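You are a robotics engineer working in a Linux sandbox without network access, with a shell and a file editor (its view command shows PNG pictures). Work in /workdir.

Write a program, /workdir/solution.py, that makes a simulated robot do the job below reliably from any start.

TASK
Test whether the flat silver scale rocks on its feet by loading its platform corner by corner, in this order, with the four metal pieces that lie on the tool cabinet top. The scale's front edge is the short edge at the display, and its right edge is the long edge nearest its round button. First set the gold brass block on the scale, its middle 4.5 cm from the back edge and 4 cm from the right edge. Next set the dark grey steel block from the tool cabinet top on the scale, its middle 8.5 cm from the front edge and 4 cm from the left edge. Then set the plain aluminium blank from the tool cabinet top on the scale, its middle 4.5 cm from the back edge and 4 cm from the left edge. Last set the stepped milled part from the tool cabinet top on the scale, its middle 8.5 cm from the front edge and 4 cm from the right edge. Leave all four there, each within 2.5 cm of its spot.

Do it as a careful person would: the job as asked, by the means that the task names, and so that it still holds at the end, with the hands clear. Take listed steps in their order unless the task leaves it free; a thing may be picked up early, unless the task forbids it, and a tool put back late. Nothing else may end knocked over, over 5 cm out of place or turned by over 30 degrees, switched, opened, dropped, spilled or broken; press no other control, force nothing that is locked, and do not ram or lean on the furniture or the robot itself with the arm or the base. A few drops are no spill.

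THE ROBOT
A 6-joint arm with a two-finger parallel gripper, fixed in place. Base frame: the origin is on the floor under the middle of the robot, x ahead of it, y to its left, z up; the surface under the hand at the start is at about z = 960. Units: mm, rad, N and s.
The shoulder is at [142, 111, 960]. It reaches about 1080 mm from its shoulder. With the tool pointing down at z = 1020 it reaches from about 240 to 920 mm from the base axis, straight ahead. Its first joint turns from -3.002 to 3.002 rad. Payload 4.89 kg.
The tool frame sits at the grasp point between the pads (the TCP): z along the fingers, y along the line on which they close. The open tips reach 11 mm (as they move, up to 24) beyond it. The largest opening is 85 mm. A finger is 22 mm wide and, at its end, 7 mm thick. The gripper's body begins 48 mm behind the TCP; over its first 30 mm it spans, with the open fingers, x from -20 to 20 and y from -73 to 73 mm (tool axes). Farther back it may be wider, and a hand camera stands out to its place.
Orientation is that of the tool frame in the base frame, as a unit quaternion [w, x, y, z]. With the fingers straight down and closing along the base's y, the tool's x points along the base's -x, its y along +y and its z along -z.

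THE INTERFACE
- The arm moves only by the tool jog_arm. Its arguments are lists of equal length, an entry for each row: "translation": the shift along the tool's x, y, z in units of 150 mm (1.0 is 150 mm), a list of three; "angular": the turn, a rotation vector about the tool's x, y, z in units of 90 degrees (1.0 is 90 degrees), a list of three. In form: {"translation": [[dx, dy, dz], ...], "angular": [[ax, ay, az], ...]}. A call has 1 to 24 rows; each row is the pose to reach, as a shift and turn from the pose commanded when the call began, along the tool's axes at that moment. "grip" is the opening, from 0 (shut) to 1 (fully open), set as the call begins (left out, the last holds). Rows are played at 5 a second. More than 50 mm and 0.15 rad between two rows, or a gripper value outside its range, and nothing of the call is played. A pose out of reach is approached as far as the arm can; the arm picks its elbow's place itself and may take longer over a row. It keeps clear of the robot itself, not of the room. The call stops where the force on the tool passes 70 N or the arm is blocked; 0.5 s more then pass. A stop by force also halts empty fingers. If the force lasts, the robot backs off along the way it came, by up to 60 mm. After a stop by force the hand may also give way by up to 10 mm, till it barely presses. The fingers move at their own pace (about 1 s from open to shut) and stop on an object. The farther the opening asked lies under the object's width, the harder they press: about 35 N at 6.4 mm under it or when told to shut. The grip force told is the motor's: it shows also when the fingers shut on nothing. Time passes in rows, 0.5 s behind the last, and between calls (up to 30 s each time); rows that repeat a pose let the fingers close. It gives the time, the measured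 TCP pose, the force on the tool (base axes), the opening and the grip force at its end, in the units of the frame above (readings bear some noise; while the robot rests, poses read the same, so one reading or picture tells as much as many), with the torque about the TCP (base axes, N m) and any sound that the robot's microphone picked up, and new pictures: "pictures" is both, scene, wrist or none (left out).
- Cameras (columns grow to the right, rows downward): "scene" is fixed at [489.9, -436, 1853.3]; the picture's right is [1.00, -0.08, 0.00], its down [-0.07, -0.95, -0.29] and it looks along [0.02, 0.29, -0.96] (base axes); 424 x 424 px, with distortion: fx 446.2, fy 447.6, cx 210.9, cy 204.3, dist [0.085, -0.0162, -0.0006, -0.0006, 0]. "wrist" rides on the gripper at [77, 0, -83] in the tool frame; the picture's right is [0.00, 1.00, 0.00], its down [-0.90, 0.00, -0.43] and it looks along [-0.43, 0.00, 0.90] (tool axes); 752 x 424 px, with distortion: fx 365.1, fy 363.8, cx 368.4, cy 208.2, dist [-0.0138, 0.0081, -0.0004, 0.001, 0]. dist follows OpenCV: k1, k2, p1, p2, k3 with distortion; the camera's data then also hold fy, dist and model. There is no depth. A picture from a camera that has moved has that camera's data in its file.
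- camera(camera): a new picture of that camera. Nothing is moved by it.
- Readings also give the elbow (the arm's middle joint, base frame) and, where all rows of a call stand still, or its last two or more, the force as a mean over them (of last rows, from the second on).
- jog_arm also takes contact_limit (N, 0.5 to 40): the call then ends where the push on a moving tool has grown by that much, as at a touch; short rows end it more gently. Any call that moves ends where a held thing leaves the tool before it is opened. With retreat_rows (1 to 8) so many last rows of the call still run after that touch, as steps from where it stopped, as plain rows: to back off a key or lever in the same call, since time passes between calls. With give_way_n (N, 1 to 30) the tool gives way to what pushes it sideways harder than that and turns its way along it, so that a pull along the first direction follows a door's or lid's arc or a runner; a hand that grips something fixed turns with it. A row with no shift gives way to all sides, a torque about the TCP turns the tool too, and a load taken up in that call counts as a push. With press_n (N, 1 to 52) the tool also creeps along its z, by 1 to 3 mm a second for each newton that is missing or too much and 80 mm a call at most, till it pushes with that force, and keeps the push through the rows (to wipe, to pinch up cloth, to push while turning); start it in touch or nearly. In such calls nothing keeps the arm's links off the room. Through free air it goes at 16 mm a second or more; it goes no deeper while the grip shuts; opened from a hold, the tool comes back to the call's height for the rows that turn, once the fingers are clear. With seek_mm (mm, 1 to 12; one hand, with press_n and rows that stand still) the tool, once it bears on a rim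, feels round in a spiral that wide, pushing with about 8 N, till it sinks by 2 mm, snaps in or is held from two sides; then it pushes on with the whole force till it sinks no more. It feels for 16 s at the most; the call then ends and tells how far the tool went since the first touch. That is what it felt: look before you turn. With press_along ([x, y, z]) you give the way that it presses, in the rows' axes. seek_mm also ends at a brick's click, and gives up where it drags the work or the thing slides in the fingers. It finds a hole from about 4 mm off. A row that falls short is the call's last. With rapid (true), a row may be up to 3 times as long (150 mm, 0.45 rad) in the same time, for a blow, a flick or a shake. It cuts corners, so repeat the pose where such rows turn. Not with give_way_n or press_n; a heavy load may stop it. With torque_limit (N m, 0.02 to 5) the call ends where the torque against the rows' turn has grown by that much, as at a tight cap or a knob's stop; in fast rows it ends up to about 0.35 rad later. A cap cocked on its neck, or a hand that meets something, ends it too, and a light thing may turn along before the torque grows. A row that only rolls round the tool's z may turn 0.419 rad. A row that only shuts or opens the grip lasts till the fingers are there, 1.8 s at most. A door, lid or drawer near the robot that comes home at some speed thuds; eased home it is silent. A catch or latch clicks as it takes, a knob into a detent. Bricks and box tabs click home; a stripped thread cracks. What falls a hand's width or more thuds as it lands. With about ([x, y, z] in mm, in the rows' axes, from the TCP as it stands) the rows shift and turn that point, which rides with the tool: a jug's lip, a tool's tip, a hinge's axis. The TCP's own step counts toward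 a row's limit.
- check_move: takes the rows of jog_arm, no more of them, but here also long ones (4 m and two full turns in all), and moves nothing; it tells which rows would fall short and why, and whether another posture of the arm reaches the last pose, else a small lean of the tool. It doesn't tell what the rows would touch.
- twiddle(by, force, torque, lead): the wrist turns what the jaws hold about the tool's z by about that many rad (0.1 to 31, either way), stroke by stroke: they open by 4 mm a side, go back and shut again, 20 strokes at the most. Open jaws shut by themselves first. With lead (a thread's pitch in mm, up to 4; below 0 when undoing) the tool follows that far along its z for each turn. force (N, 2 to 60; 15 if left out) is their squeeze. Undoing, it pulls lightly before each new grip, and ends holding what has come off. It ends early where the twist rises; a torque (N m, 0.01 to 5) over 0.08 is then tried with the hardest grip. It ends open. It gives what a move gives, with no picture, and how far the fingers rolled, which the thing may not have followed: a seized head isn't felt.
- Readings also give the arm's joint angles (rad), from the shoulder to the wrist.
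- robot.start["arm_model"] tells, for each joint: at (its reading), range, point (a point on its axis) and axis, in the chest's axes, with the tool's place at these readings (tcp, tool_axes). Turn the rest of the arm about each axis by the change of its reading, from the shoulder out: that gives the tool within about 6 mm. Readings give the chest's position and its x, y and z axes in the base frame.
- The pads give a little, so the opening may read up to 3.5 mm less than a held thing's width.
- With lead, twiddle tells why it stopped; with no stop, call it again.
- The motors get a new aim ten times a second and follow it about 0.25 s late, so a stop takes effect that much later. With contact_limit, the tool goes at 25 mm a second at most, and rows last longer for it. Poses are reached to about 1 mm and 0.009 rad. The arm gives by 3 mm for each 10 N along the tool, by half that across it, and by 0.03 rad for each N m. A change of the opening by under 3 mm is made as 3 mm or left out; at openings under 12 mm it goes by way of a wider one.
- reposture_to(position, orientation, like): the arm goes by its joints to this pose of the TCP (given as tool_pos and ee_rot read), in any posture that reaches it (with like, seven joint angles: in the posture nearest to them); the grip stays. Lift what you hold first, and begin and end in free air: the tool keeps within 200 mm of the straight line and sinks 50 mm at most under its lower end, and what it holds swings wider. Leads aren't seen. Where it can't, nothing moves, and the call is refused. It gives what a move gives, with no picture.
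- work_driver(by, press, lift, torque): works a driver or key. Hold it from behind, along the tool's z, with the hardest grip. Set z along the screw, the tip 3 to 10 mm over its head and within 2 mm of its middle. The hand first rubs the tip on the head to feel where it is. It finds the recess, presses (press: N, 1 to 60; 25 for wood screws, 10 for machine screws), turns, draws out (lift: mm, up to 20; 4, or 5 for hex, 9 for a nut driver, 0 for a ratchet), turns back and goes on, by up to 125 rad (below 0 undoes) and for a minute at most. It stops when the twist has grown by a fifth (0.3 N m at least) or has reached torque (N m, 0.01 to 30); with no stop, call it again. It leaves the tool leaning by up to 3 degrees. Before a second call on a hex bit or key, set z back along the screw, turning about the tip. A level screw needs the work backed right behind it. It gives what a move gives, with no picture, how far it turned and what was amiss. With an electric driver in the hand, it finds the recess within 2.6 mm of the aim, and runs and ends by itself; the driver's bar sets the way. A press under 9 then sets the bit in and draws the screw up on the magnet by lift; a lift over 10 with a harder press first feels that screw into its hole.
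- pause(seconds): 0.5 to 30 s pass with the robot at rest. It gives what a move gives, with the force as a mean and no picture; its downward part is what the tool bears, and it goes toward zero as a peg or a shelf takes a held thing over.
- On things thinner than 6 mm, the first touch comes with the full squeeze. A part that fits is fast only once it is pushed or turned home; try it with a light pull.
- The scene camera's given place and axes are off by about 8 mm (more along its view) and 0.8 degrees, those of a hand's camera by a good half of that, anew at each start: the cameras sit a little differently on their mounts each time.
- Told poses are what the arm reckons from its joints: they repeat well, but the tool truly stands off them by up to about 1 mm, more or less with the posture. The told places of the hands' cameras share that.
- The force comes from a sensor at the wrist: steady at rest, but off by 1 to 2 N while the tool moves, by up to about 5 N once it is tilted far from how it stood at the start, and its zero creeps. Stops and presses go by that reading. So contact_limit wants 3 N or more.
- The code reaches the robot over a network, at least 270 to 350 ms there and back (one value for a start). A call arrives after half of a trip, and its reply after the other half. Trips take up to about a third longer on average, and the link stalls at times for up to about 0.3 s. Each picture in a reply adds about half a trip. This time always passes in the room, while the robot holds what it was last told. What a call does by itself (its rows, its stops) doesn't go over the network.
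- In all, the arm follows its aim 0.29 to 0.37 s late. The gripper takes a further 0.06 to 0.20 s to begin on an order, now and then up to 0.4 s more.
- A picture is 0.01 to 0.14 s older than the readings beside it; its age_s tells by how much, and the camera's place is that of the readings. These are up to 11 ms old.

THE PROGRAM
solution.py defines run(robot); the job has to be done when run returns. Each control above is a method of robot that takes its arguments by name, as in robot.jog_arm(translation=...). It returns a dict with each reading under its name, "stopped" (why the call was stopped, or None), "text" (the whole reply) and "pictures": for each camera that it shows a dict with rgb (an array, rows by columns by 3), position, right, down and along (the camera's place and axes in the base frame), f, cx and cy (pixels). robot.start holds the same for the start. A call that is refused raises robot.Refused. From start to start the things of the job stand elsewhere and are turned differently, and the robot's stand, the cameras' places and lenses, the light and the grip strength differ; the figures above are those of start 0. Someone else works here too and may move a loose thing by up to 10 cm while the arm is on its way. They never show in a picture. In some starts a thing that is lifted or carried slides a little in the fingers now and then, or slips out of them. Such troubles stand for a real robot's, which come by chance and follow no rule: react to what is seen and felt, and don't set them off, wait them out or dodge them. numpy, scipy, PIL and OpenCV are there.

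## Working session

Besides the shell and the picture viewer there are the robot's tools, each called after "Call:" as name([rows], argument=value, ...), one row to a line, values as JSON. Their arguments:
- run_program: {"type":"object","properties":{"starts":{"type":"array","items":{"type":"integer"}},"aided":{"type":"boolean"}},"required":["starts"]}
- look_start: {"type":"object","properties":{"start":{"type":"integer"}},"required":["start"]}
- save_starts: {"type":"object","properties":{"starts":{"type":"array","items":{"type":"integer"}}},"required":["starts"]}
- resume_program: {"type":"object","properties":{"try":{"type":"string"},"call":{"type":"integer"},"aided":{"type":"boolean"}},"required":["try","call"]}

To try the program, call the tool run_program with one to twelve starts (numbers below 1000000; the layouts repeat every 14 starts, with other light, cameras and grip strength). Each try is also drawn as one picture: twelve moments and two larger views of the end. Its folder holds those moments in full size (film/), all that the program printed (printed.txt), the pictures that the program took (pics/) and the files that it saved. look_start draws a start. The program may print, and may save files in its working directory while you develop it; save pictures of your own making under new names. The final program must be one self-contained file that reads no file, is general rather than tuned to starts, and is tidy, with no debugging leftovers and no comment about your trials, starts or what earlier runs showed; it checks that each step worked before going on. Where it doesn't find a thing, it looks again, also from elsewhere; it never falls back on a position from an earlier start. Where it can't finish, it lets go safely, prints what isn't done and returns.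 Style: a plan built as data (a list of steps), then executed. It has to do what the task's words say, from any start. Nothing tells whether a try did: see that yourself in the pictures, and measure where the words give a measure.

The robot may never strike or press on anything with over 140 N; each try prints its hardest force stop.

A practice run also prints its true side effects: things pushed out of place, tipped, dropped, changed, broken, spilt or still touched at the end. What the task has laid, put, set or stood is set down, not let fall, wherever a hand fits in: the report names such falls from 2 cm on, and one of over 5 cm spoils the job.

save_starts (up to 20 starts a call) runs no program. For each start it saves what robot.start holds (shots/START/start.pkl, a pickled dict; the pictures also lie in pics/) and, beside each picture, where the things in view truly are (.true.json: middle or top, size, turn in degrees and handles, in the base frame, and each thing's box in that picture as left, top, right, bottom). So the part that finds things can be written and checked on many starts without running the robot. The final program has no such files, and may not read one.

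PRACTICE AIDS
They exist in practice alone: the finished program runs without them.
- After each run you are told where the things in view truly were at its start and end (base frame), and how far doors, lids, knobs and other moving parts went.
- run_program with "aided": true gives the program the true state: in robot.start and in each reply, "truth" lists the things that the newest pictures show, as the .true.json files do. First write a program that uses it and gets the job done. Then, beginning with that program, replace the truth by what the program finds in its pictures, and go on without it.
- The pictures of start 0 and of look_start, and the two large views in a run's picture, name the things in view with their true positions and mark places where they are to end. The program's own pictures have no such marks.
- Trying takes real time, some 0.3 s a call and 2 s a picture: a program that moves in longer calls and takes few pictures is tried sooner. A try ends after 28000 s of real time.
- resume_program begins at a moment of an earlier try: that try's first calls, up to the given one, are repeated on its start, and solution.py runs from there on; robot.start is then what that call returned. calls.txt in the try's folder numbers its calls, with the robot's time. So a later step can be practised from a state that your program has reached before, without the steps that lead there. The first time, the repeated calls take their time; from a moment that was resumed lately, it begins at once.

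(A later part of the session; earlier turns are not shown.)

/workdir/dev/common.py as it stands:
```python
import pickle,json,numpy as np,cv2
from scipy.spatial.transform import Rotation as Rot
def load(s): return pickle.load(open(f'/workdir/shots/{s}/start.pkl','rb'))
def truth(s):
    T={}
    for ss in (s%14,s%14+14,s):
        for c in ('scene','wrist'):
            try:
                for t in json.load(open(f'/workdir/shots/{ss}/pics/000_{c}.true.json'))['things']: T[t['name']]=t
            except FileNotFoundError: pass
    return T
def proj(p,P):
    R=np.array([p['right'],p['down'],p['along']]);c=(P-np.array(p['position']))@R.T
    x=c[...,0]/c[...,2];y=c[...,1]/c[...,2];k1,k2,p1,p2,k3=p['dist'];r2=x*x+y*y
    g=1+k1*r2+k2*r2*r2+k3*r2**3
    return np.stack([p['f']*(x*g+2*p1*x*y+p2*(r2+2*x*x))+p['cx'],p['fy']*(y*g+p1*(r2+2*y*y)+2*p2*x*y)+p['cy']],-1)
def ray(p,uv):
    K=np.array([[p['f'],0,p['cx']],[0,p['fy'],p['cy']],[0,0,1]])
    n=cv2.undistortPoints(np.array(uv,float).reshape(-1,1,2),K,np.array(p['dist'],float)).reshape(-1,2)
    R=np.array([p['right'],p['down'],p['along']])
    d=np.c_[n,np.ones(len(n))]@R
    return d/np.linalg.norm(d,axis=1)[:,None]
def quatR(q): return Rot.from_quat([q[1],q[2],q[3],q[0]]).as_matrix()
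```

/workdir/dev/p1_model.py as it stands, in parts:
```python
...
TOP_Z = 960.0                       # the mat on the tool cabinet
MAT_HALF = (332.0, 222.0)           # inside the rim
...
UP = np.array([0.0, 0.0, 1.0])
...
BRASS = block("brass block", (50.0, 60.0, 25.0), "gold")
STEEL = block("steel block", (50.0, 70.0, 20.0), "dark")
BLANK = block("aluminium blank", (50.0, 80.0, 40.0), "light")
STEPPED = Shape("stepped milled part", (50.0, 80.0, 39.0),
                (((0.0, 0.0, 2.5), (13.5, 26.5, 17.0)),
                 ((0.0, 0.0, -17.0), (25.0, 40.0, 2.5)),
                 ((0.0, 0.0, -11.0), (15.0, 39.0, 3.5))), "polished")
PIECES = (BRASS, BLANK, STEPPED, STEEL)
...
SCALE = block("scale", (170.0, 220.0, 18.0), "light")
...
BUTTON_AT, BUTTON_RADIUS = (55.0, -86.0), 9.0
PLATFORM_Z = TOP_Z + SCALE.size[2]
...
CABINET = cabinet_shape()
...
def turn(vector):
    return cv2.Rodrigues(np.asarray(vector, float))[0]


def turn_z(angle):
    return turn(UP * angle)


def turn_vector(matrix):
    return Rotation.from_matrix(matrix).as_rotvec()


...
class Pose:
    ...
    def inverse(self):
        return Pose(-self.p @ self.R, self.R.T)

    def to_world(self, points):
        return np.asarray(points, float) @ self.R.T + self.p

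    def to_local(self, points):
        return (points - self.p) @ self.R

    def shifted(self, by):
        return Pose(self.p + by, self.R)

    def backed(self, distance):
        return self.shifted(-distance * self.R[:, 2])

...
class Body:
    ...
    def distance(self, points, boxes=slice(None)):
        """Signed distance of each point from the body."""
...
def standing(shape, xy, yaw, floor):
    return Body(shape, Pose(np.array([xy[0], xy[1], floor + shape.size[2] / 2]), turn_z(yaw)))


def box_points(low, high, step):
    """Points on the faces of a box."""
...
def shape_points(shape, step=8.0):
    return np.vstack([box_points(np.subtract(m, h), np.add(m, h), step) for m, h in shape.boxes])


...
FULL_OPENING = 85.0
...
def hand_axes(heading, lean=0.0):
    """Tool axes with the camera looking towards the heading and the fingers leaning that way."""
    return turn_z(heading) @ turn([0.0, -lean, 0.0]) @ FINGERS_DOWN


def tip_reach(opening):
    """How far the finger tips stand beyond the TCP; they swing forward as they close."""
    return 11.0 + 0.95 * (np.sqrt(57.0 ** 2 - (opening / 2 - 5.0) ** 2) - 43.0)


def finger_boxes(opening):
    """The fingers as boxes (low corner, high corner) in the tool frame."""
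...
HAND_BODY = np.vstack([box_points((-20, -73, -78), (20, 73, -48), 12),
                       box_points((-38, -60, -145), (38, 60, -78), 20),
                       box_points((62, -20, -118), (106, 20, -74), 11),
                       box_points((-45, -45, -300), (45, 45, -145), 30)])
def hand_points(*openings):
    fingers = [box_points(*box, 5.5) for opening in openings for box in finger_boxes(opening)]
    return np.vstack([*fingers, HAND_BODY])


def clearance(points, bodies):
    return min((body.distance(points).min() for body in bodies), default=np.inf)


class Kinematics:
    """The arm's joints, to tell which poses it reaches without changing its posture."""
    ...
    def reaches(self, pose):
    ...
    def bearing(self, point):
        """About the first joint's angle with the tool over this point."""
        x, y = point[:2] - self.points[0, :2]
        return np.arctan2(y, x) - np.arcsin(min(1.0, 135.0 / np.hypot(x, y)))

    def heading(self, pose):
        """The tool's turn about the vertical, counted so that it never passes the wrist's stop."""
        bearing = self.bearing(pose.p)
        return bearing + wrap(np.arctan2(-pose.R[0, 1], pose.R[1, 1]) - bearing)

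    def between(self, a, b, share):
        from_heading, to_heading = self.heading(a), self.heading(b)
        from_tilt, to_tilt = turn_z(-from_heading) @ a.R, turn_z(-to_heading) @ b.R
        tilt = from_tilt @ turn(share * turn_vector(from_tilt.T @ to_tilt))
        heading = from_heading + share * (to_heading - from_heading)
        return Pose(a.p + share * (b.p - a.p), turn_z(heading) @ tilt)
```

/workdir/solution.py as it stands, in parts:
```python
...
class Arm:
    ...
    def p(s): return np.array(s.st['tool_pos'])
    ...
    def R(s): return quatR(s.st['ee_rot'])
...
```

```bash
cd /workdir/dev; cat > p3_plan.py <<'E'


# ---------------------------------------------------------------- planning grasps and routes

HOVER = 95.0            # the hand looks at a piece from this far behind its grasp
CARRY_GAP = 14.0        # a carried piece passes this high over the platform and other things
RELEASE_GAP = 6.0       # each finger backs this far off a piece that has been set down


@dataclass(frozen=True, eq=False)
class Grasp:
    hold: Pose          # the tool in the piece's frame
    width: float
    opening: float
    set_turn: float     # the piece's turn on the scale
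    cost: float

    @property
    def release(self):
        return min(self.width + 2 * RELEASE_GAP, FULL_OPENING)


def resting_at(shape, scale, spot, set_turn):
    """The piece as it should stand on the scale."""
    return standing(shape, scale.pose.to_world([*spot, 0.0]), scale.pose.yaw + set_turn, PLATFORM_Z)


def grasp_options(piece):
    """Ways to pinch the piece, with the cost of their departures from a deep, central, upright hold."""
    middle, half = (np.array(v) for v in piece.shape.boxes[0])
    upward = piece.pose.R[2]
    tall = int(np.argmax(np.abs(upward)))
    up = np.eye(3)[tall] * np.sign(upward[tall])
    underside, top = -piece.shape.size[tall] / 2, middle @ up + half[tall]
    for across, sign in itertools.product(set(range(3)) - {tall}, (1, -1)):
        width, closing = 2 * half[across], sign * np.eye(3)[across]
        along = np.cross(closing, -up)
        for lean, shift, tips, gap in itertools.product(np.radians(np.arange(-48, 49, 6)), (0, -9, 9, -17, 17),
                                                        (3.5, 9.5, 17.0), (11.0, 7.0, 3.5)):
            tip_middle = underside + tips + 11 * abs(np.sin(lean))
            depth = top - tip_middle
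            if depth < 9 or abs(shift) > np.abs(along) @ half - 8:
                continue
            axes = np.c_[along, closing, -up] @ turn([0.0, lean, 0.0])
            touch = min(depth / np.cos(lean), 34.0) / 2
            pads = middle - (middle @ up - tip_middle - touch * np.cos(lean)) * up + shift * along
            hold = Pose(pads + (touch - tip_reach(width)) * axes[:, 2], axes)
            opening = min(width + 2 * gap, FULL_OPENING)
            cost = (12 * abs(lean) + 0.6 * abs(shift) + 0.8 * max(0.0, 22 - depth) + 0.2 * max(0.0, width - 50)
                    + 0.03 * tips + 0.25 * (11 - (opening - width) / 2) ** 2 + 60 * (width > 75))
            for set_turn, extra in ((0.0, 0), (np.pi, 0), (np.pi / 2, 25), (-np.pi / 2, 25)):
                yield Grasp(hold, width, opening, set_turn, cost + extra)


def choose_grasp(kinematics, piece, spot, scale, cabinet, others, hand):
    """The cheapest grasp that is in reach and free of other things at both ends, or None."""
    fixed = [scale, cabinet, *others]
    ranked = []
    for grasp in grasp_options(piece):
        pick = piece.pose @ grasp.hold
        goal = resting_at(piece.shape, scale, spot, grasp.set_turn)
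        place = goal.pose @ grasp.hold
        if min(-pick.R[2, 2], -place.R[2, 2]) < 0.64:
            continue
        start, end = kinematics.heading(pick), kinematics.heading(place)
        cost = (grasp.cost + 2.0 * abs(end - start) + 1.5 * abs(start - kinematics.heading(hand))
                + 1.5 * abs(end - kinematics.bearing(place.p)))
        ranked.append((cost, len(ranked), grasp, pick, goal, place))
    ranked.sort(key=lambda entry: entry[:2])

    best, best_cost = None, np.inf
    outline = shape_points(piece.shape)
    for cost, _, grasp, pick, goal, place in ranked:
        if cost >= best_cost:
            break
        taking = pick.to_world(hand_points(grasp.opening, grasp.width))
        room = clearance(taking, fixed)
        if room < 1.5 or taking[:, 2].min() < TOP_Z + 2.5 or piece.distance(taking, slice(1, None)).min() < 2.5:
            continue
        leaving = place.to_world(hand_points(grasp.release, grasp.width))
        room = min(room, clearance(leaving, [cabinet, *others]), clearance(goal.pose.to_world(outline), others))
        if room < 1.5 or scale.distance(leaving).min() < 2.5 or goal.distance(leaving, slice(1, None)).min() < 2.5:
            continue
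        if min(cabinet.distance(pose.to_world(HAND_BODY)).min() for pose in (pick, pick.backed(HOVER))) < 15:
            continue
        cost += 0.6 * max(0.0, 8 - room) ** 2 if piece.pose.p[2] < PLATFORM_Z + 3 else 0.6 * max(0.0, 3 - room) ** 2
        needed = (pick, pick.backed(HOVER), pick.shifted(55 * UP), place, place.backed(HOVER))
        if cost < best_cost and all(kinematics.reaches(pose) for pose in needed):
            best, best_cost = grasp, cost
    return best


def ground_track(start, end, load, scale, cabinet, others):
    """Points for the TCP from start to end that keep the load off other pieces, the rim and the button."""
    cell = 8.0
    xs, ys = (np.arange(-half, half + cell, cell) for half in MAT_HALF)
    local = np.stack(np.meshgrid(xs, ys, [0.0], indexing="ij"), -1)[:, :, 0]
    nodes = cabinet.pose.to_world(local)
    reach = load @ end.R.T
    hull = cv2.convexHull(reach[:, :2].astype(np.float32))[:, 0]
    rim = np.vstack([np.linspace(a, b, 5, endpoint=False) for a, b in zip(hull, np.roll(hull, 1, 0))])
    swept = nodes[:, :, None] + np.c_[rim, np.zeros(len(rim))]

    def nearness(gap, zone):
        return np.clip(1 - gap / zone, 0, 1) ** 2

    def side_gaps(body):
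        return body.distance(swept * [1, 1, 0] + [0, 0, body.corners()[:, 2].min() + 2])

    toll = np.ones(nodes.shape[:2])
    for body in others:
        toll += 30 * nearness(side_gaps(body).min(-1), 22)
    toll += 8 * nearness((MAT_HALF - np.abs(cabinet.pose.to_local(swept)[..., :2])).min((-1, -2)), 20)
    button = scale.pose.to_world([*BUTTON_AT, 0.0])
    toll += 30 * nearness(np.linalg.norm((swept - button)[..., :2], axis=-1).min(-1) - BUTTON_RADIUS, 15)
    over_scale = side_gaps(scale)
    toll += 1.5 * ((over_scale.min(-1) < 0) & (over_scale.max(-1) > 0))

    index = np.arange(toll.size).reshape(toll.shape)
    links = []
    for dx, dy in ((1, 0), (0, 1), (1, 1), (1, -1), (2, 1), (1, 2), (2, -1), (1, -2)):
        here = index[:len(xs) - dx, max(0, -dy):len(ys) - max(0, dy)].ravel()
        there = here + dx * len(ys) + dy
        links.append((np.hypot(dx, dy) * (toll.flat[here] + toll.flat[there]), here, there))
    weight, here, there = (np.concatenate(column) for column in zip(*links))
    graph = sparse.csr_matrix((weight, (here, there)), shape=(toll.size, toll.size))
    flat = nodes.reshape(-1, 3)[:, :2]
    first, last = (int(np.linalg.norm(flat - pose.p[:2], axis=1).argmin()) for pose in (start, end))
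    towards_last = csgraph.dijkstra(graph, directed=False, indices=last, return_predecessors=True)[1]
    chain = [first]
    while chain[-1] != last:
        chain.append(towards_last[chain[-1]])
    track = np.vstack([[start.p[:2]] * 5, flat[chain[1:-1]], [end.p[:2]] * 5])
    return ndimage.gaussian_filter1d(track, 1.2, axis=0, mode="nearest", radius=4)


def carry_route(kinematics, start, end, grasp, shape, scale, cabinet, others):
    """Tool poses that take a held piece to just over its place, low and round the other pieces."""
    held = grasp.hold.inverse().to_world(shape_points(shape))
    hand = hand_points(grasp.width)
    load = np.vstack([held, *(box_points(*box, 40) for box in finger_boxes(grasp.width)[::2])])
    tracks = (ground_track(start, end, load, scale, cabinet, others), np.array([start.p[:2], end.p[:2]]))
    for track in tracks:
        run = np.r_[0, np.cumsum(np.linalg.norm(np.diff(track, axis=0), axis=1) + 1e-6)]
        swing = np.linalg.norm(turn_vector(start.R.T @ end.R))
        share = eased(max(run[-1] / 22, swing / 0.075, 2))
        poses, heights = [], []
        for s in np.r_[0, share]:
            pose = kinematics.between(start, end, min(1.0, s / 0.8))
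            pose = Pose(np.array([*(np.interp(s * run[-1], run, c) for c in track.T), 0.0]), pose.R)
            points = pose.to_world(np.vstack([held, hand]))
            height = PLATFORM_Z + CARRY_GAP - points[:len(held), 2].min()
            for body in others:
                corners = body.corners()[:, 2]
                near = body.distance(points * [1, 1, 0] + [0, 0, corners.min() + 2]) < 6
                if near.any():
                    height = max(height, corners.max() + CARRY_GAP - points[near, 2].min())
            poses.append(pose)
            heights.append(height)
        heights = ndimage.uniform_filter1d(ndimage.maximum_filter1d(heights, 5, mode="nearest"), 3, mode="nearest")
        route = [pose.shifted(height * UP) for pose, height in zip(poses, heights)]
        if all(kinematics.reaches(pose) and cabinet.distance(pose.to_world(HAND_BODY)).min() > 8
               for pose in route[::2]):
            return route
    return None


def eased(steps):
    """Shares of a way, from just after 0 to 1, in about that many even steps but slow at both ends."""
    count = int(np.ceil(steps)) + 2
    pace = np.minimum(1.0, np.minimum(np.arange(1, count + 1), np.arange(count, 0, -1)) / 3)
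    return np.cumsum(pace) / pace.sum()


# ---------------------------------------------------------------- moving

class Arm:
    """The robot's controls in terms of tool poses; keeps the latest reply."""

    MOST_ROWS, ROW_SHIFT, ROW_TURN = 22, 42.0, 0.125

    def __init__(self, robot):
        self.robot, self.reply = robot, robot.start
        self.kinematics = Kinematics(robot.start)

    @property
    def pose(self):
        w, x, y, z = self.reply["ee_rot"]
        return Pose(np.array(self.reply["tool_pos"], float), Rotation.from_quat([x, y, z, w]).as_matrix())

    @property
    def opening(self):
        return self.reply["grip_width"]

    @property
    def support(self):
        """The upward force on the tool."""
        return self.reply["contact_force"][2]

    def follow(self, poses, opening=None, pictures=None, **options):
        """Goes through the poses, a row each. Returns why it stopped early, or None."""
        if opening is not None:
            options["grip"] = float(np.clip(opening / FULL_OPENING, 0, 1))
        poses = list(poses)
        while poses:
            rows = self.rows_through(poses[:self.MOST_ROWS])
            rest = poses[self.MOST_ROWS:]
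            rows, poses = rows[:self.MOST_ROWS], rows[self.MOST_ROWS:] + rest
            steps = [self.pose.inverse() @ pose for pose in rows]
            if pictures and not poses:
                options["pictures"] = pictures
            self.reply = self.robot.jog_arm(translation=[(s.p / 150).tolist() for s in steps],
                                            angular=[(turn_vector(s.R) / (np.pi / 2)).tolist() for s in steps],
                                            **options)
            if self.reply["stopped"]:
                return self.reply["stopped"]
        return None

    def rows_through(self, poses):
        """The poses, with more put in between where a step would be too long for one row."""
        rows, last = [], self.pose
        for pose in poses:
            count = int(np.ceil(max(self.steps(last, pose) / 1.08, 1)))
            rows += [self.kinematics.between(last, pose, (i + 1) / count) for i in range(count)]
            last = pose
        return rows

    def steps(self, a, b, row_shift=ROW_SHIFT):
        swing = abs(self.kinematics.heading(a) - self.kinematics.heading(b))
        swing = max(swing, np.linalg.norm(turn_vector(a.R.T @ b.R)))
        return max(np.linalg.norm(b.p - a.p) / row_shift, swing / self.ROW_TURN)

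    def line(self, a, b, row_shift=ROW_SHIFT):
        return [self.kinematics.between(a, b, s) for s in eased(self.steps(a, b, row_shift))]

    def move(self, target, row_shift=ROW_SHIFT, **options):
        return self.follow(self.line(self.pose, target, row_shift), **options)

    def feel(self, target, limit, row_shift):
        """Creeps towards the target. Returns why it stopped: a touch, for one."""
        start = self.pose
        count = int(np.ceil(max(self.steps(start, target, row_shift), 1)))
        return self.follow([self.kinematics.between(start, target, (i + 1) / count) for i in range(count)],
                           contact_limit=limit)

    def set_fingers(self, opening, rows=3):
        return self.follow([self.pose] * rows, opening=opening)

    def rest(self, seconds=0.5):
        self.reply = self.robot.pause(seconds=seconds)
E
cat > aided_main.py <<'E'

import pickle
NAMES={'brass block':BRASS,'steel block':STEEL,'aluminium blank':BLANK,'unchecked part':STEPPED,'parts scale':SCALE}
SPOTS=[(BRASS,(45,65)),(STEEL,(-45,-25)),(BLANK,(-45,65)),(STEPPED,(45,-25))]
class Spy:
    def __init__(s,r): s.r=r; s.start=r.start; s.log=[r.start]; s.world={}; s.cab=None; s.tag='start'; s.note(r.start,'start',{})
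    def note(s,rep,n,k):
        rep['tag']=s.tag
        print(len(s.log)-1,s.tag,n,'t',rep.get('t'),rep.get('tool_pos'),'F',rep.get('contact_force'),'w',rep.get('grip_width'),rep.get('grasp_force'),'STOP '+str(rep['stopped']) if rep.get('stopped') else '', [l for l in rep['text'].split('\n') if 'sound' in l or 'heard' in l] or '')
        for t in rep.get('truth',[]):
            if t['name'] in NAMES:
                sh=NAMES[t['name']]; b=Body(sh,Pose(np.array(t['centre']),turn_z(np.radians(t['yaw']))))
                o=s.world.get(sh)
                if o is not None and not s.tag.startswith('held') and (np.linalg.norm(o.pose.p-b.pose.p)>2): print('   moved',t)
                s.world[sh]=b
            if t['name']=='top tool cabinet drawer':
                s.cab=Body(CABINET,Pose(np.array([t['centre'][0]+72,t['centre'][1]-72,TOP_Z]),turn_z(np.radians(-135))))
    def __getattr__(s,n):
        def f(**k):
            rep=getattr(s.r,n)(**k); s.log.append(rep); s.note(rep,n,k); return rep
        return f
def run(robot):
    spy=Spy(robot)
    try: go(spy)
    finally: pickle.dump(spy.log,open('log.pkl','wb'))
def go(spy):
    arm=Arm(spy); K=arm.kinematics; W=spy.world
    spy.tag='survey'
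    arm.move(Pose(np.array([560,-200,1250.]),hand_axes(-np.pi/4)),pictures='both')
    cab=spy.cab
    def over(x,y,z,h,l=0): return Pose(cab.pose.to_world([x,y,z]),hand_axes(cab.pose.yaw+np.pi/2+np.radians(h),np.radians(l)))
    arm.move(over(-130,0,230,0,8),pictures='wrist')
    arm.move(over(-20,10,200,-55),pictures='wrist')
    arm.move(over(40,0,170,50),pictures='wrist')
    for sh,spot in SPOTS:
      for attempt in range(4):
        spy.tag='hover '+sh.name
        for i in range(3):
            piece=W[sh]; scale=W[SCALE]
            scale=Body(SCALE,Pose(scale.pose.p,turn_z(scale.pose.yaw))) 
            others=[W[s] for s in PIECES if s is not sh]
            g=choose_grasp(K,piece,spot,scale,cab,others,arm.pose)
            print('grasp',sh.name,g and (g.width,g.opening,round(g.set_turn,2),round(g.cost,1),g.hold.p.round(1),np.degrees(np.arccos(-g.hold.R[2,2])).round()))
            if g is None: return
            pick=piece.pose@g.hold
            arm.move(pick.backed(HOVER),opening=85,pictures='wrist')
            if np.linalg.norm(W[sh].pose.p-piece.pose.p)<2: break
        spy.tag='down'
        arm.move(pick.backed(42),opening=g.opening,pictures='wrist')
        if np.linalg.norm(W[sh].pose.p-piece.pose.p)>2:
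            arm.move(pick.backed(HOVER),pictures='both'); continue
        arm.feel(pick,8,5)
        spy.tag='held close'
        arm.follow([arm.pose]*5,opening=0,pictures='wrist')
        if abs(arm.opening-g.width)>5:
            spy.tag='missed';arm.set_fingers(g.opening); arm.move(pick.backed(HOVER+60),pictures='both'); continue
        place=resting_at(sh,scale,spot,g.set_turn).pose@g.hold
        route=carry_route(K,pick,place,g,sh,scale,cab,others)
        spy.tag='held lift'
        stop=arm.move(route[0],12,pictures='wrist')
        spy.tag='held carry'
        stop=stop or arm.follow(route[1:],pictures='both')
        if not stop:
            print('   in hand',[ (t['centre'],t['yaw'],t['tilt']) for t in arm.reply['truth'] if NAMES.get(t['name']) is sh], (arm.pose@g.hold.inverse()).p.round(1))
            spy.tag='held set'
            arm.rest()
            arm.feel(place.shifted(-6*UP),8,2)
            print('   touch at',(arm.pose.p-place.p).round(1))
            arm.rest()
            spy.tag='held release'
            arm.set_fingers(g.release)
            arm.move(arm.pose.backed(HOVER+20),25,pictures='wrist')
            spy.tag='check'
            goal=resting_at(sh,scale,spot,0).pose.p
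            print('   off',(W[sh].pose.p-goal).round(1))
            if np.linalg.norm(W[sh].pose.p-goal)<12: break
        else:
            print(arm.reply['text'])
            spy.tag='lost'
            arm.move(arm.pose.shifted(120*UP),opening=85,pictures='both')
    spy.tag='final'
    arm.move(Pose(scale.pose.p+[0,0,170],hand_axes(-np.pi/4)),opening=85,pictures='both')
    arm.move(over(0,-150,300,0),pictures='both')
E
cat p1_model.py p3_plan.py aided_main.py > ../solution.py
cat > t4.py <<'E'
import sys,time; sys.path.insert(0,'..')
from solution import *
from common import load,truth
import solution
ims=[]
for s in range(14):
    K=Kinematics(load(s));T=truth(s)
    W={NAMES[n]:Body(NAMES[n],Pose(np.array(t['centre']),turn_z(np.radians(t['yaw'])))) for n,t in T.items() if n in NAMES}
    t=T['top tool cabinet drawer'] if 'top tool cabinet drawer' in T else {'centre':[579,-226]}
    cab=Body(CABINET,Pose(np.array([t['centre'][0]+72,t['centre'][1]-72,TOP_Z]),turn_z(np.radians(-135))))
    hand=K.tool; im=np.zeros((240,350,3),np.uint8)
    px=lambda P:(cab.pose.to_local(P)[...,:2]*[-.5,.5]+[175,120]).astype(np.int32)
    scale=W[SCALE]
    for b in W.values(): cv2.polylines(im,[cv2.convexHull(px(b.corners()))],True,(200,200,200))
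    for k,(sh,spot) in enumerate(SPOTS):
        t0=time.time();others=[W[x] for x in PIECES if x is not sh]
        g=choose_grasp(K,W[sh],spot,scale,cab,others,hand)
        pick=W[sh].pose@g.hold; goal=resting_at(sh,scale,spot,g.set_turn);place=goal.pose@g.hold
        t1=time.time();r=carry_route(K,pick,place,g,sh,scale,cab,others)
        print(s,sh.name[:7],g.width,g.opening,round(g.cost,1),'lean',np.degrees(np.arccos(-g.hold.R[2,2])).round(),'head',np.degrees([K.heading(pick),K.heading(place)]).round(),'z',pick.p[2].round(),len(r),(max(p.p[2] for p in r)-pick.p[2]).round(),round(t1-t0,1),round(time.time()-t1,1))
        cv2.polylines(im,[px(np.array([p.p for p in r]))],False,[(0,200,255),(255,100,100),(255,255,255),(0,255,0)][k])
        cv2.polylines(im,[cv2.convexHull(px(goal.corners()))],True,(100,100,100))
        W[sh]=goal;hand=place
    ims.append(im)
cv2.imwrite('o.png',np.vstack([np.hstack(ims[i:i+4]) for i in (0,4,8)]))
E
python3 t4.py
```

```text
0 brass b 50.0 72.0 0.5 lean 0.0 head [-99. -45.] z 984.0 16 32.0 0.8 0.4
0 steel b 50.0 72.0 4.5 lean 0.0 head [-45. -45.] z 984.0 17 32.0 0.4 0.4
0 alumini 50.0 72.0 0.1 lean 0.0 head [-45. -45.] z 984.0 29 32.0 1.3 0.4
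0 stepped 27.0 49.0 0.5 lean 0.0 head [-45. -45.] z 1001.0 17 32.0 0.8 0.3
1 brass b 50.0 72.0 0.5 lean 0.0 head [-35. -45.] z 984.0 14 32.0 0.8 0.4
1 steel b 50.0 72.0 4.5 lean 0.0 head [-49. -45.] z 984.0 16 32.0 0.5 0.4
1 alumini 50.0 72.0 5.1 lean 24.0 head [-45. -45.] z 987.0 31 32.0 1.3 0.4
1 stepped 27.0 49.0 0.5 lean 0.0 head [-45. -45.] z 1001.0 17 32.0 0.8 0.3
2 brass b 50.0 72.0 0.5 lean 0.0 head [-78. -45.] z 984.0 12 32.0 0.8 0.4
2 steel b 50.0 72.0 4.5 lean 0.0 head [-45. -45.] z 984.0 17 32.0 0.4 0.4
2 alumini 50.0 72.0 1.4 lean 6.0 head [-45. -45.] z 985.0 28 32.0 1.3 0.4
2 stepped 27.0 49.0 0.5 lean 0.0 head [-45. -45.] z 1001.0 19 32.0 0.8 0.3
3 brass b 50.0 72.0 0.5 lean 0.0 head [  0. -45.] z 984.0 14 32.0 0.7 0.4
3 steel b 50.0 72.0 4.5 lean 0.0 head [ -3. -45.] z 984.0 16 32.0 0.5 0.4
3 alumini 50.0 72.0 3.9 lean 18.0 head [-45. -45.] z 987.0 31 32.0 1.3 0.4
3 stepped 27.0 49.0 0.5 lean 0.0 head [-45. -45.] z 1001.0 19 32.0 0.8 0.3
4 brass b 50.0 72.0 0.5 lean 0.0 head [ 50. -45.] z 984.0 26 32.0 0.7 0.4
4 steel b 50.0 72.0 4.5 lean 0.0 head [-118.  -45.] z 984.0 20 32.0 0.5 0.4
4 alumini 50.0 72.0 0.5 lean 0.0 head [-45. -45.] z 998.0 30 32.0 1.5 0.4
4 stepped 27.0 49.0 0.5 lean 0.0 head [-45. -45.] z 1001.0 17 32.0 0.8 0.3
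5 brass b 50.0 72.0 0.5 lean 0.0 head [-95. -45.] z 984.0 15 32.0 0.8 0.4
5 steel b 50.0 72.0 4.5 lean 0.0 head [ -5. -45.] z 984.0 16 32.0 0.4 0.4
5 alumini 50.0 72.0 3.9 lean 18.0 head [-45. -45.] z 987.0 31 32.0 1.4 0.4
5 stepped 27.0 49.0 0.5 lean 0.0 head [-45. -45.] z 1001.0 16 32.0 0.8 0.3
6 brass b 50.0 72.0 0.5 lean 0.0 head [-87. -45.] z 984.0 13 32.0 0.8 0.4
6 steel b 50.0 72.0 4.5 lean 0.0 head [ 19. -45.] z 984.0 18 32.0 0.5 0.4
6 alumini 50.0 72.0 0.1 lean 0.0 head [-45. -45.] z 984.0 27 32.0 1.2 0.4
6 stepped 27.0 49.0 0.5 lean 0.0 head [-45. -45.] z 1001.0 18 32.0 0.8 0.3
7 brass b 50.0 72.0 0.5 lean 0.0 head [-45. -45.] z 984.0 13 32.0 0.7 0.4
7 steel b 50.0 72.0 4.5 lean 0.0 head [-70. -45.] z 984.0 18 32.0 0.5 0.4
7 alumini 50.0 72.0 3.9 lean 18.0 head [-45. -45.] z 987.0 31 32.0 1.3 0.4
7 stepped 27.0 49.0 0.5 lean 0.0 head [-45. -45.] z 1001.0 17 32.0 0.8 0.3
8 brass b 50.0 72.0 0.5 lean 0.0 head [-49. -45.] z 984.0 14 32.0 0.8 0.4
8 steel b 50.0 72.0 4.5 lean 0.0 head [ -8. -45.] z 984.0 17 32.0 0.5 0.4
8 alumini 50.0 72.0 4.1 lean 12.0 head [-45. -45.] z 1000.0 39 32.0 1.5 0.5
8 stepped 27.0 49.0 0.5 lean 0.0 head [-45. -45.] z 1001.0 17 32.0 0.8 0.3
9 brass b 50.0 72.0 0.5 lean 0.0 head [ 64. -45.] z 984.0 29 32.0 0.7 0.4
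9 steel b 50.0 72.0 4.5 lean 0.0 head [ 10. -45.] z 984.0 16 32.0 0.5 0.4
9 alumini 50.0 72.0 0.5 lean 0.0 head [-45. -45.] z 998.0 24 57.0 1.3 0.5
9 stepped 27.0 49.0 0.5 lean 0.0 head [-45. -45.] z 1001.0 16 32.0 0.8 0.3
10 brass b 50.0 72.0 0.5 lean 0.0 head [-74. -45.] z 984.0 15 32.0 0.7 0.4
10 steel b 50.0 72.0 4.5 lean 0.0 head [-56. -45.] z 984.0 18 32.0 0.5 0.4Traceback (most recent call last):
  File "/workdir/dev/t4.py", line 20, in <module>
    print(s,sh.name[:7],g.width,g.opening,round(g.cost,1),'lean',np.degrees(np.arccos(-g.hold.R[2,2])).round(),'head',np.degrees([K.heading(pick),K.heading(place)]).round(),'z',pick.p[2].round(),len(r),(max(p.p[2] for p in r)-pick.p[2]).round(),round(t1-t0,1),round(time.time()-t1,1))
                                                                                                                                                                                                   ~~~^^^
TypeError: object of type 'NoneType' has no len()
```

```bash
cd /workdir/dev; python3 - <<'E'
s=open('p3_plan.py').read()
s=s.replace('''    over_scale = side_gaps(scale)
''','''    farthest = max(np.linalg.norm(start.p[:2]), np.linalg.norm(end.p[:2]), 860.0)
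    toll += 5 * np.maximum(np.linalg.norm(nodes[..., :2], axis=-1) - farthest, 0)
    rearmost = max(cabinet.pose.to_local(start.p)[1], cabinet.pose.to_local(end.p)[1], MAT_HALF[1] - 140)
    toll += 5 * np.maximum(local[..., 1] - rearmost, 0)
    over_scale = side_gaps(scale)
''')
open('p3_plan.py','w').write(s)
E
cat p1_model.py p3_plan.py aided_main.py > ../solution.py; python3 t4.py | grep alumini
```

```text
0 alumini 50.0 72.0 0.1 lean 0.0 head [-45. -45.] z 984.0 29 32.0 1.3 0.4
1 alumini 50.0 72.0 5.1 lean 24.0 head [-45. -45.] z 987.0 31 32.0 2.0 0.4
2 alumini 50.0 72.0 1.4 lean 6.0 head [-45. -45.] z 985.0 28 32.0 2.1 0.6
3 alumini 50.0 72.0 3.9 lean 18.0 head [-45. -45.] z 987.0 31 32.0 2.4 0.6
4 alumini 50.0 72.0 0.5 lean 0.0 head [-45. -45.] z 998.0 30 32.0 2.0 0.5
5 alumini 50.0 72.0 3.9 lean 18.0 head [-45. -45.] z 987.0 31 32.0 1.4 0.5
6 alumini 50.0 72.0 0.1 lean 0.0 head [-45. -45.] z 984.0 27 32.0 1.4 0.5
7 alumini 50.0 72.0 3.9 lean 18.0 head [-45. -45.] z 987.0 31 32.0 1.4 0.5
8 alumini 50.0 72.0 4.1 lean 12.0 head [-45. -45.] z 1000.0 32 32.0 1.6 0.5
9 alumini 50.0 72.0 0.5 lean 0.0 head [-45. -45.] z 998.0 32 32.0 1.3 0.5Traceback (most recent call last):
  File "/workdir/dev/t4.py", line 20, in <module>
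    print(s,sh.name[:7],g.width,g.opening,round(g.cost,1),'lean',np.degrees(np.arccos(-g.hold.R[2,2])).round(),'head',np.degrees([K.heading(pick),K.heading(place)]).round(),'z',pick.p[2].round(),len(r),(max(p.p[2] for p in r)-pick.p[2]).round(),round(t1-t0,1),round(time.time()-t1,1))
                                                                                                                                                                                                   ~~~^^^
TypeError: object of type 'NoneType' has no len()
```

View /workdir/dev/o.png

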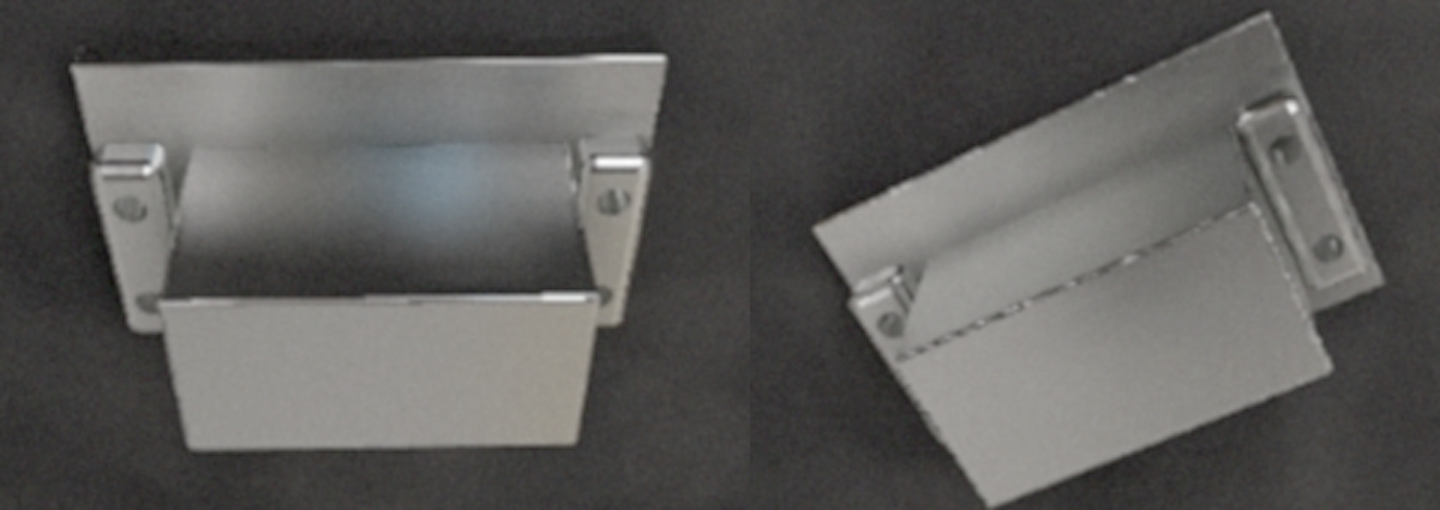

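```bash
cd /workdir/dev; cat > t5.py <<'E'
import sys,time; sys.path.insert(0,'..')
from solution import *
from common import load,truth
s=10
K=Kinematics(load(s));T=truth(s)
W={NAMES[n]:Body(NAMES[n],Pose(np.array(t['centre']),turn_z(np.radians(t['yaw'])))) for n,t in T.items() if n in NAMES}
t=T['top tool cabinet drawer']
cab=Body(CABINET,Pose(np.array([t['centre'][0]+72,t['centre'][1]-72,TOP_Z]),turn_z(np.radians(-135))))
scale=W[SCALE]
for sh,spot in SPOTS[:2]: W[sh]=resting_at(sh,scale,spot,0)
sh,spot=SPOTS[2];others=[W[x] for x in PIECES if x is not sh]
g=choose_grasp(K,W[sh],spot,scale,cab,others,K.tool)
pick=W[sh].pose@g.hold;print(g,pick)
for z in (0,20,32,55): P=pick.shifted(z*UP);print(K.reaches(P),cab.distance(P.to_world(HAND_BODY)).min(),cab.pose.to_local(P.p))
E
python3 t5.py
```

```text
Grasp(hold=Pose(p=array([0.        , 1.19194757, 6.73558512]), R=array([[ 0.        ,  1.        ,  0.        ],
       [ 0.95105652,  0.        , -0.30901699],
       [-0.30901699,  0.        , -0.95105652]])), width=np.float64(50.0), opening=np.float64(72.0), set_turn=0.0, cost=np.float64(3.8749111843077517)) Pose(p=array([ 930.15716579, -166.15716579,  986.73558512]), R=array([[-0.67249851,  0.70710678,  0.21850801],
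       [ 0.67249851,  0.70710678, -0.21850801],
       [-0.30901699,  0.        , -0.95105652]]))
True 15.734813882246092 [-240.4163056   154.37154429   26.73558512]
True 10.00088499683472 [-240.4163056   154.37154429   46.73558512]
True 7.638376656700785 [-240.4163056   154.37154429   58.73558512]
True 6.750694646494364 [-240.4163056   154.37154429   81.73558512]
```

```bash
cd /workdir/dev; python3 - <<'E'
s=open('p3_plan.py').read()
s=s.replace('''        if min(cabinet.distance(pose.to_world(HAND_BODY)).min() for pose in (pick, pick.backed(HOVER))) < 15:
            continue
''','''        needed = (pick, pick.backed(HOVER), pick.shifted(55 * UP), place, place.backed(HOVER))
        if min(cabinet.distance(pose.to_world(HAND_BODY)).min() for pose in needed) < 15:
            continue
''').replace('''        needed = (pick, pick.backed(HOVER), pick.shifted(55 * UP), place, place.backed(HOVER))
        if cost <''','''        if cost <''')
open('p3_plan.py','w').write(s)
E
cat p1_model.py p3_plan.py aided_main.py > ../solution.py; python3 t4.py | grep alumini | tail -5
```

```text
9 alumini 50.0 72.0 0.5 lean 0.0 head [-45. -45.] z 998.0 32 32.0 1.2 0.4
10 alumini 50.0 72.0 5.1 lean 24.0 head [-45. -45.] z 987.0 32 32.0 1.3 0.4
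11 alumini 50.0 72.0 3.9 lean 18.0 head [-45. -45.] z 987.0 30 32.0 1.3 0.4
12 alumini 50.0 72.0 5.1 lean 24.0 head [-45. -45.] z 987.0 30 32.0 1.4 0.4
13 alumini 50.0 72.0 0.1 lean 0.0 head [-45. -45.] z 984.0 30 32.0 1.4 0.5
```

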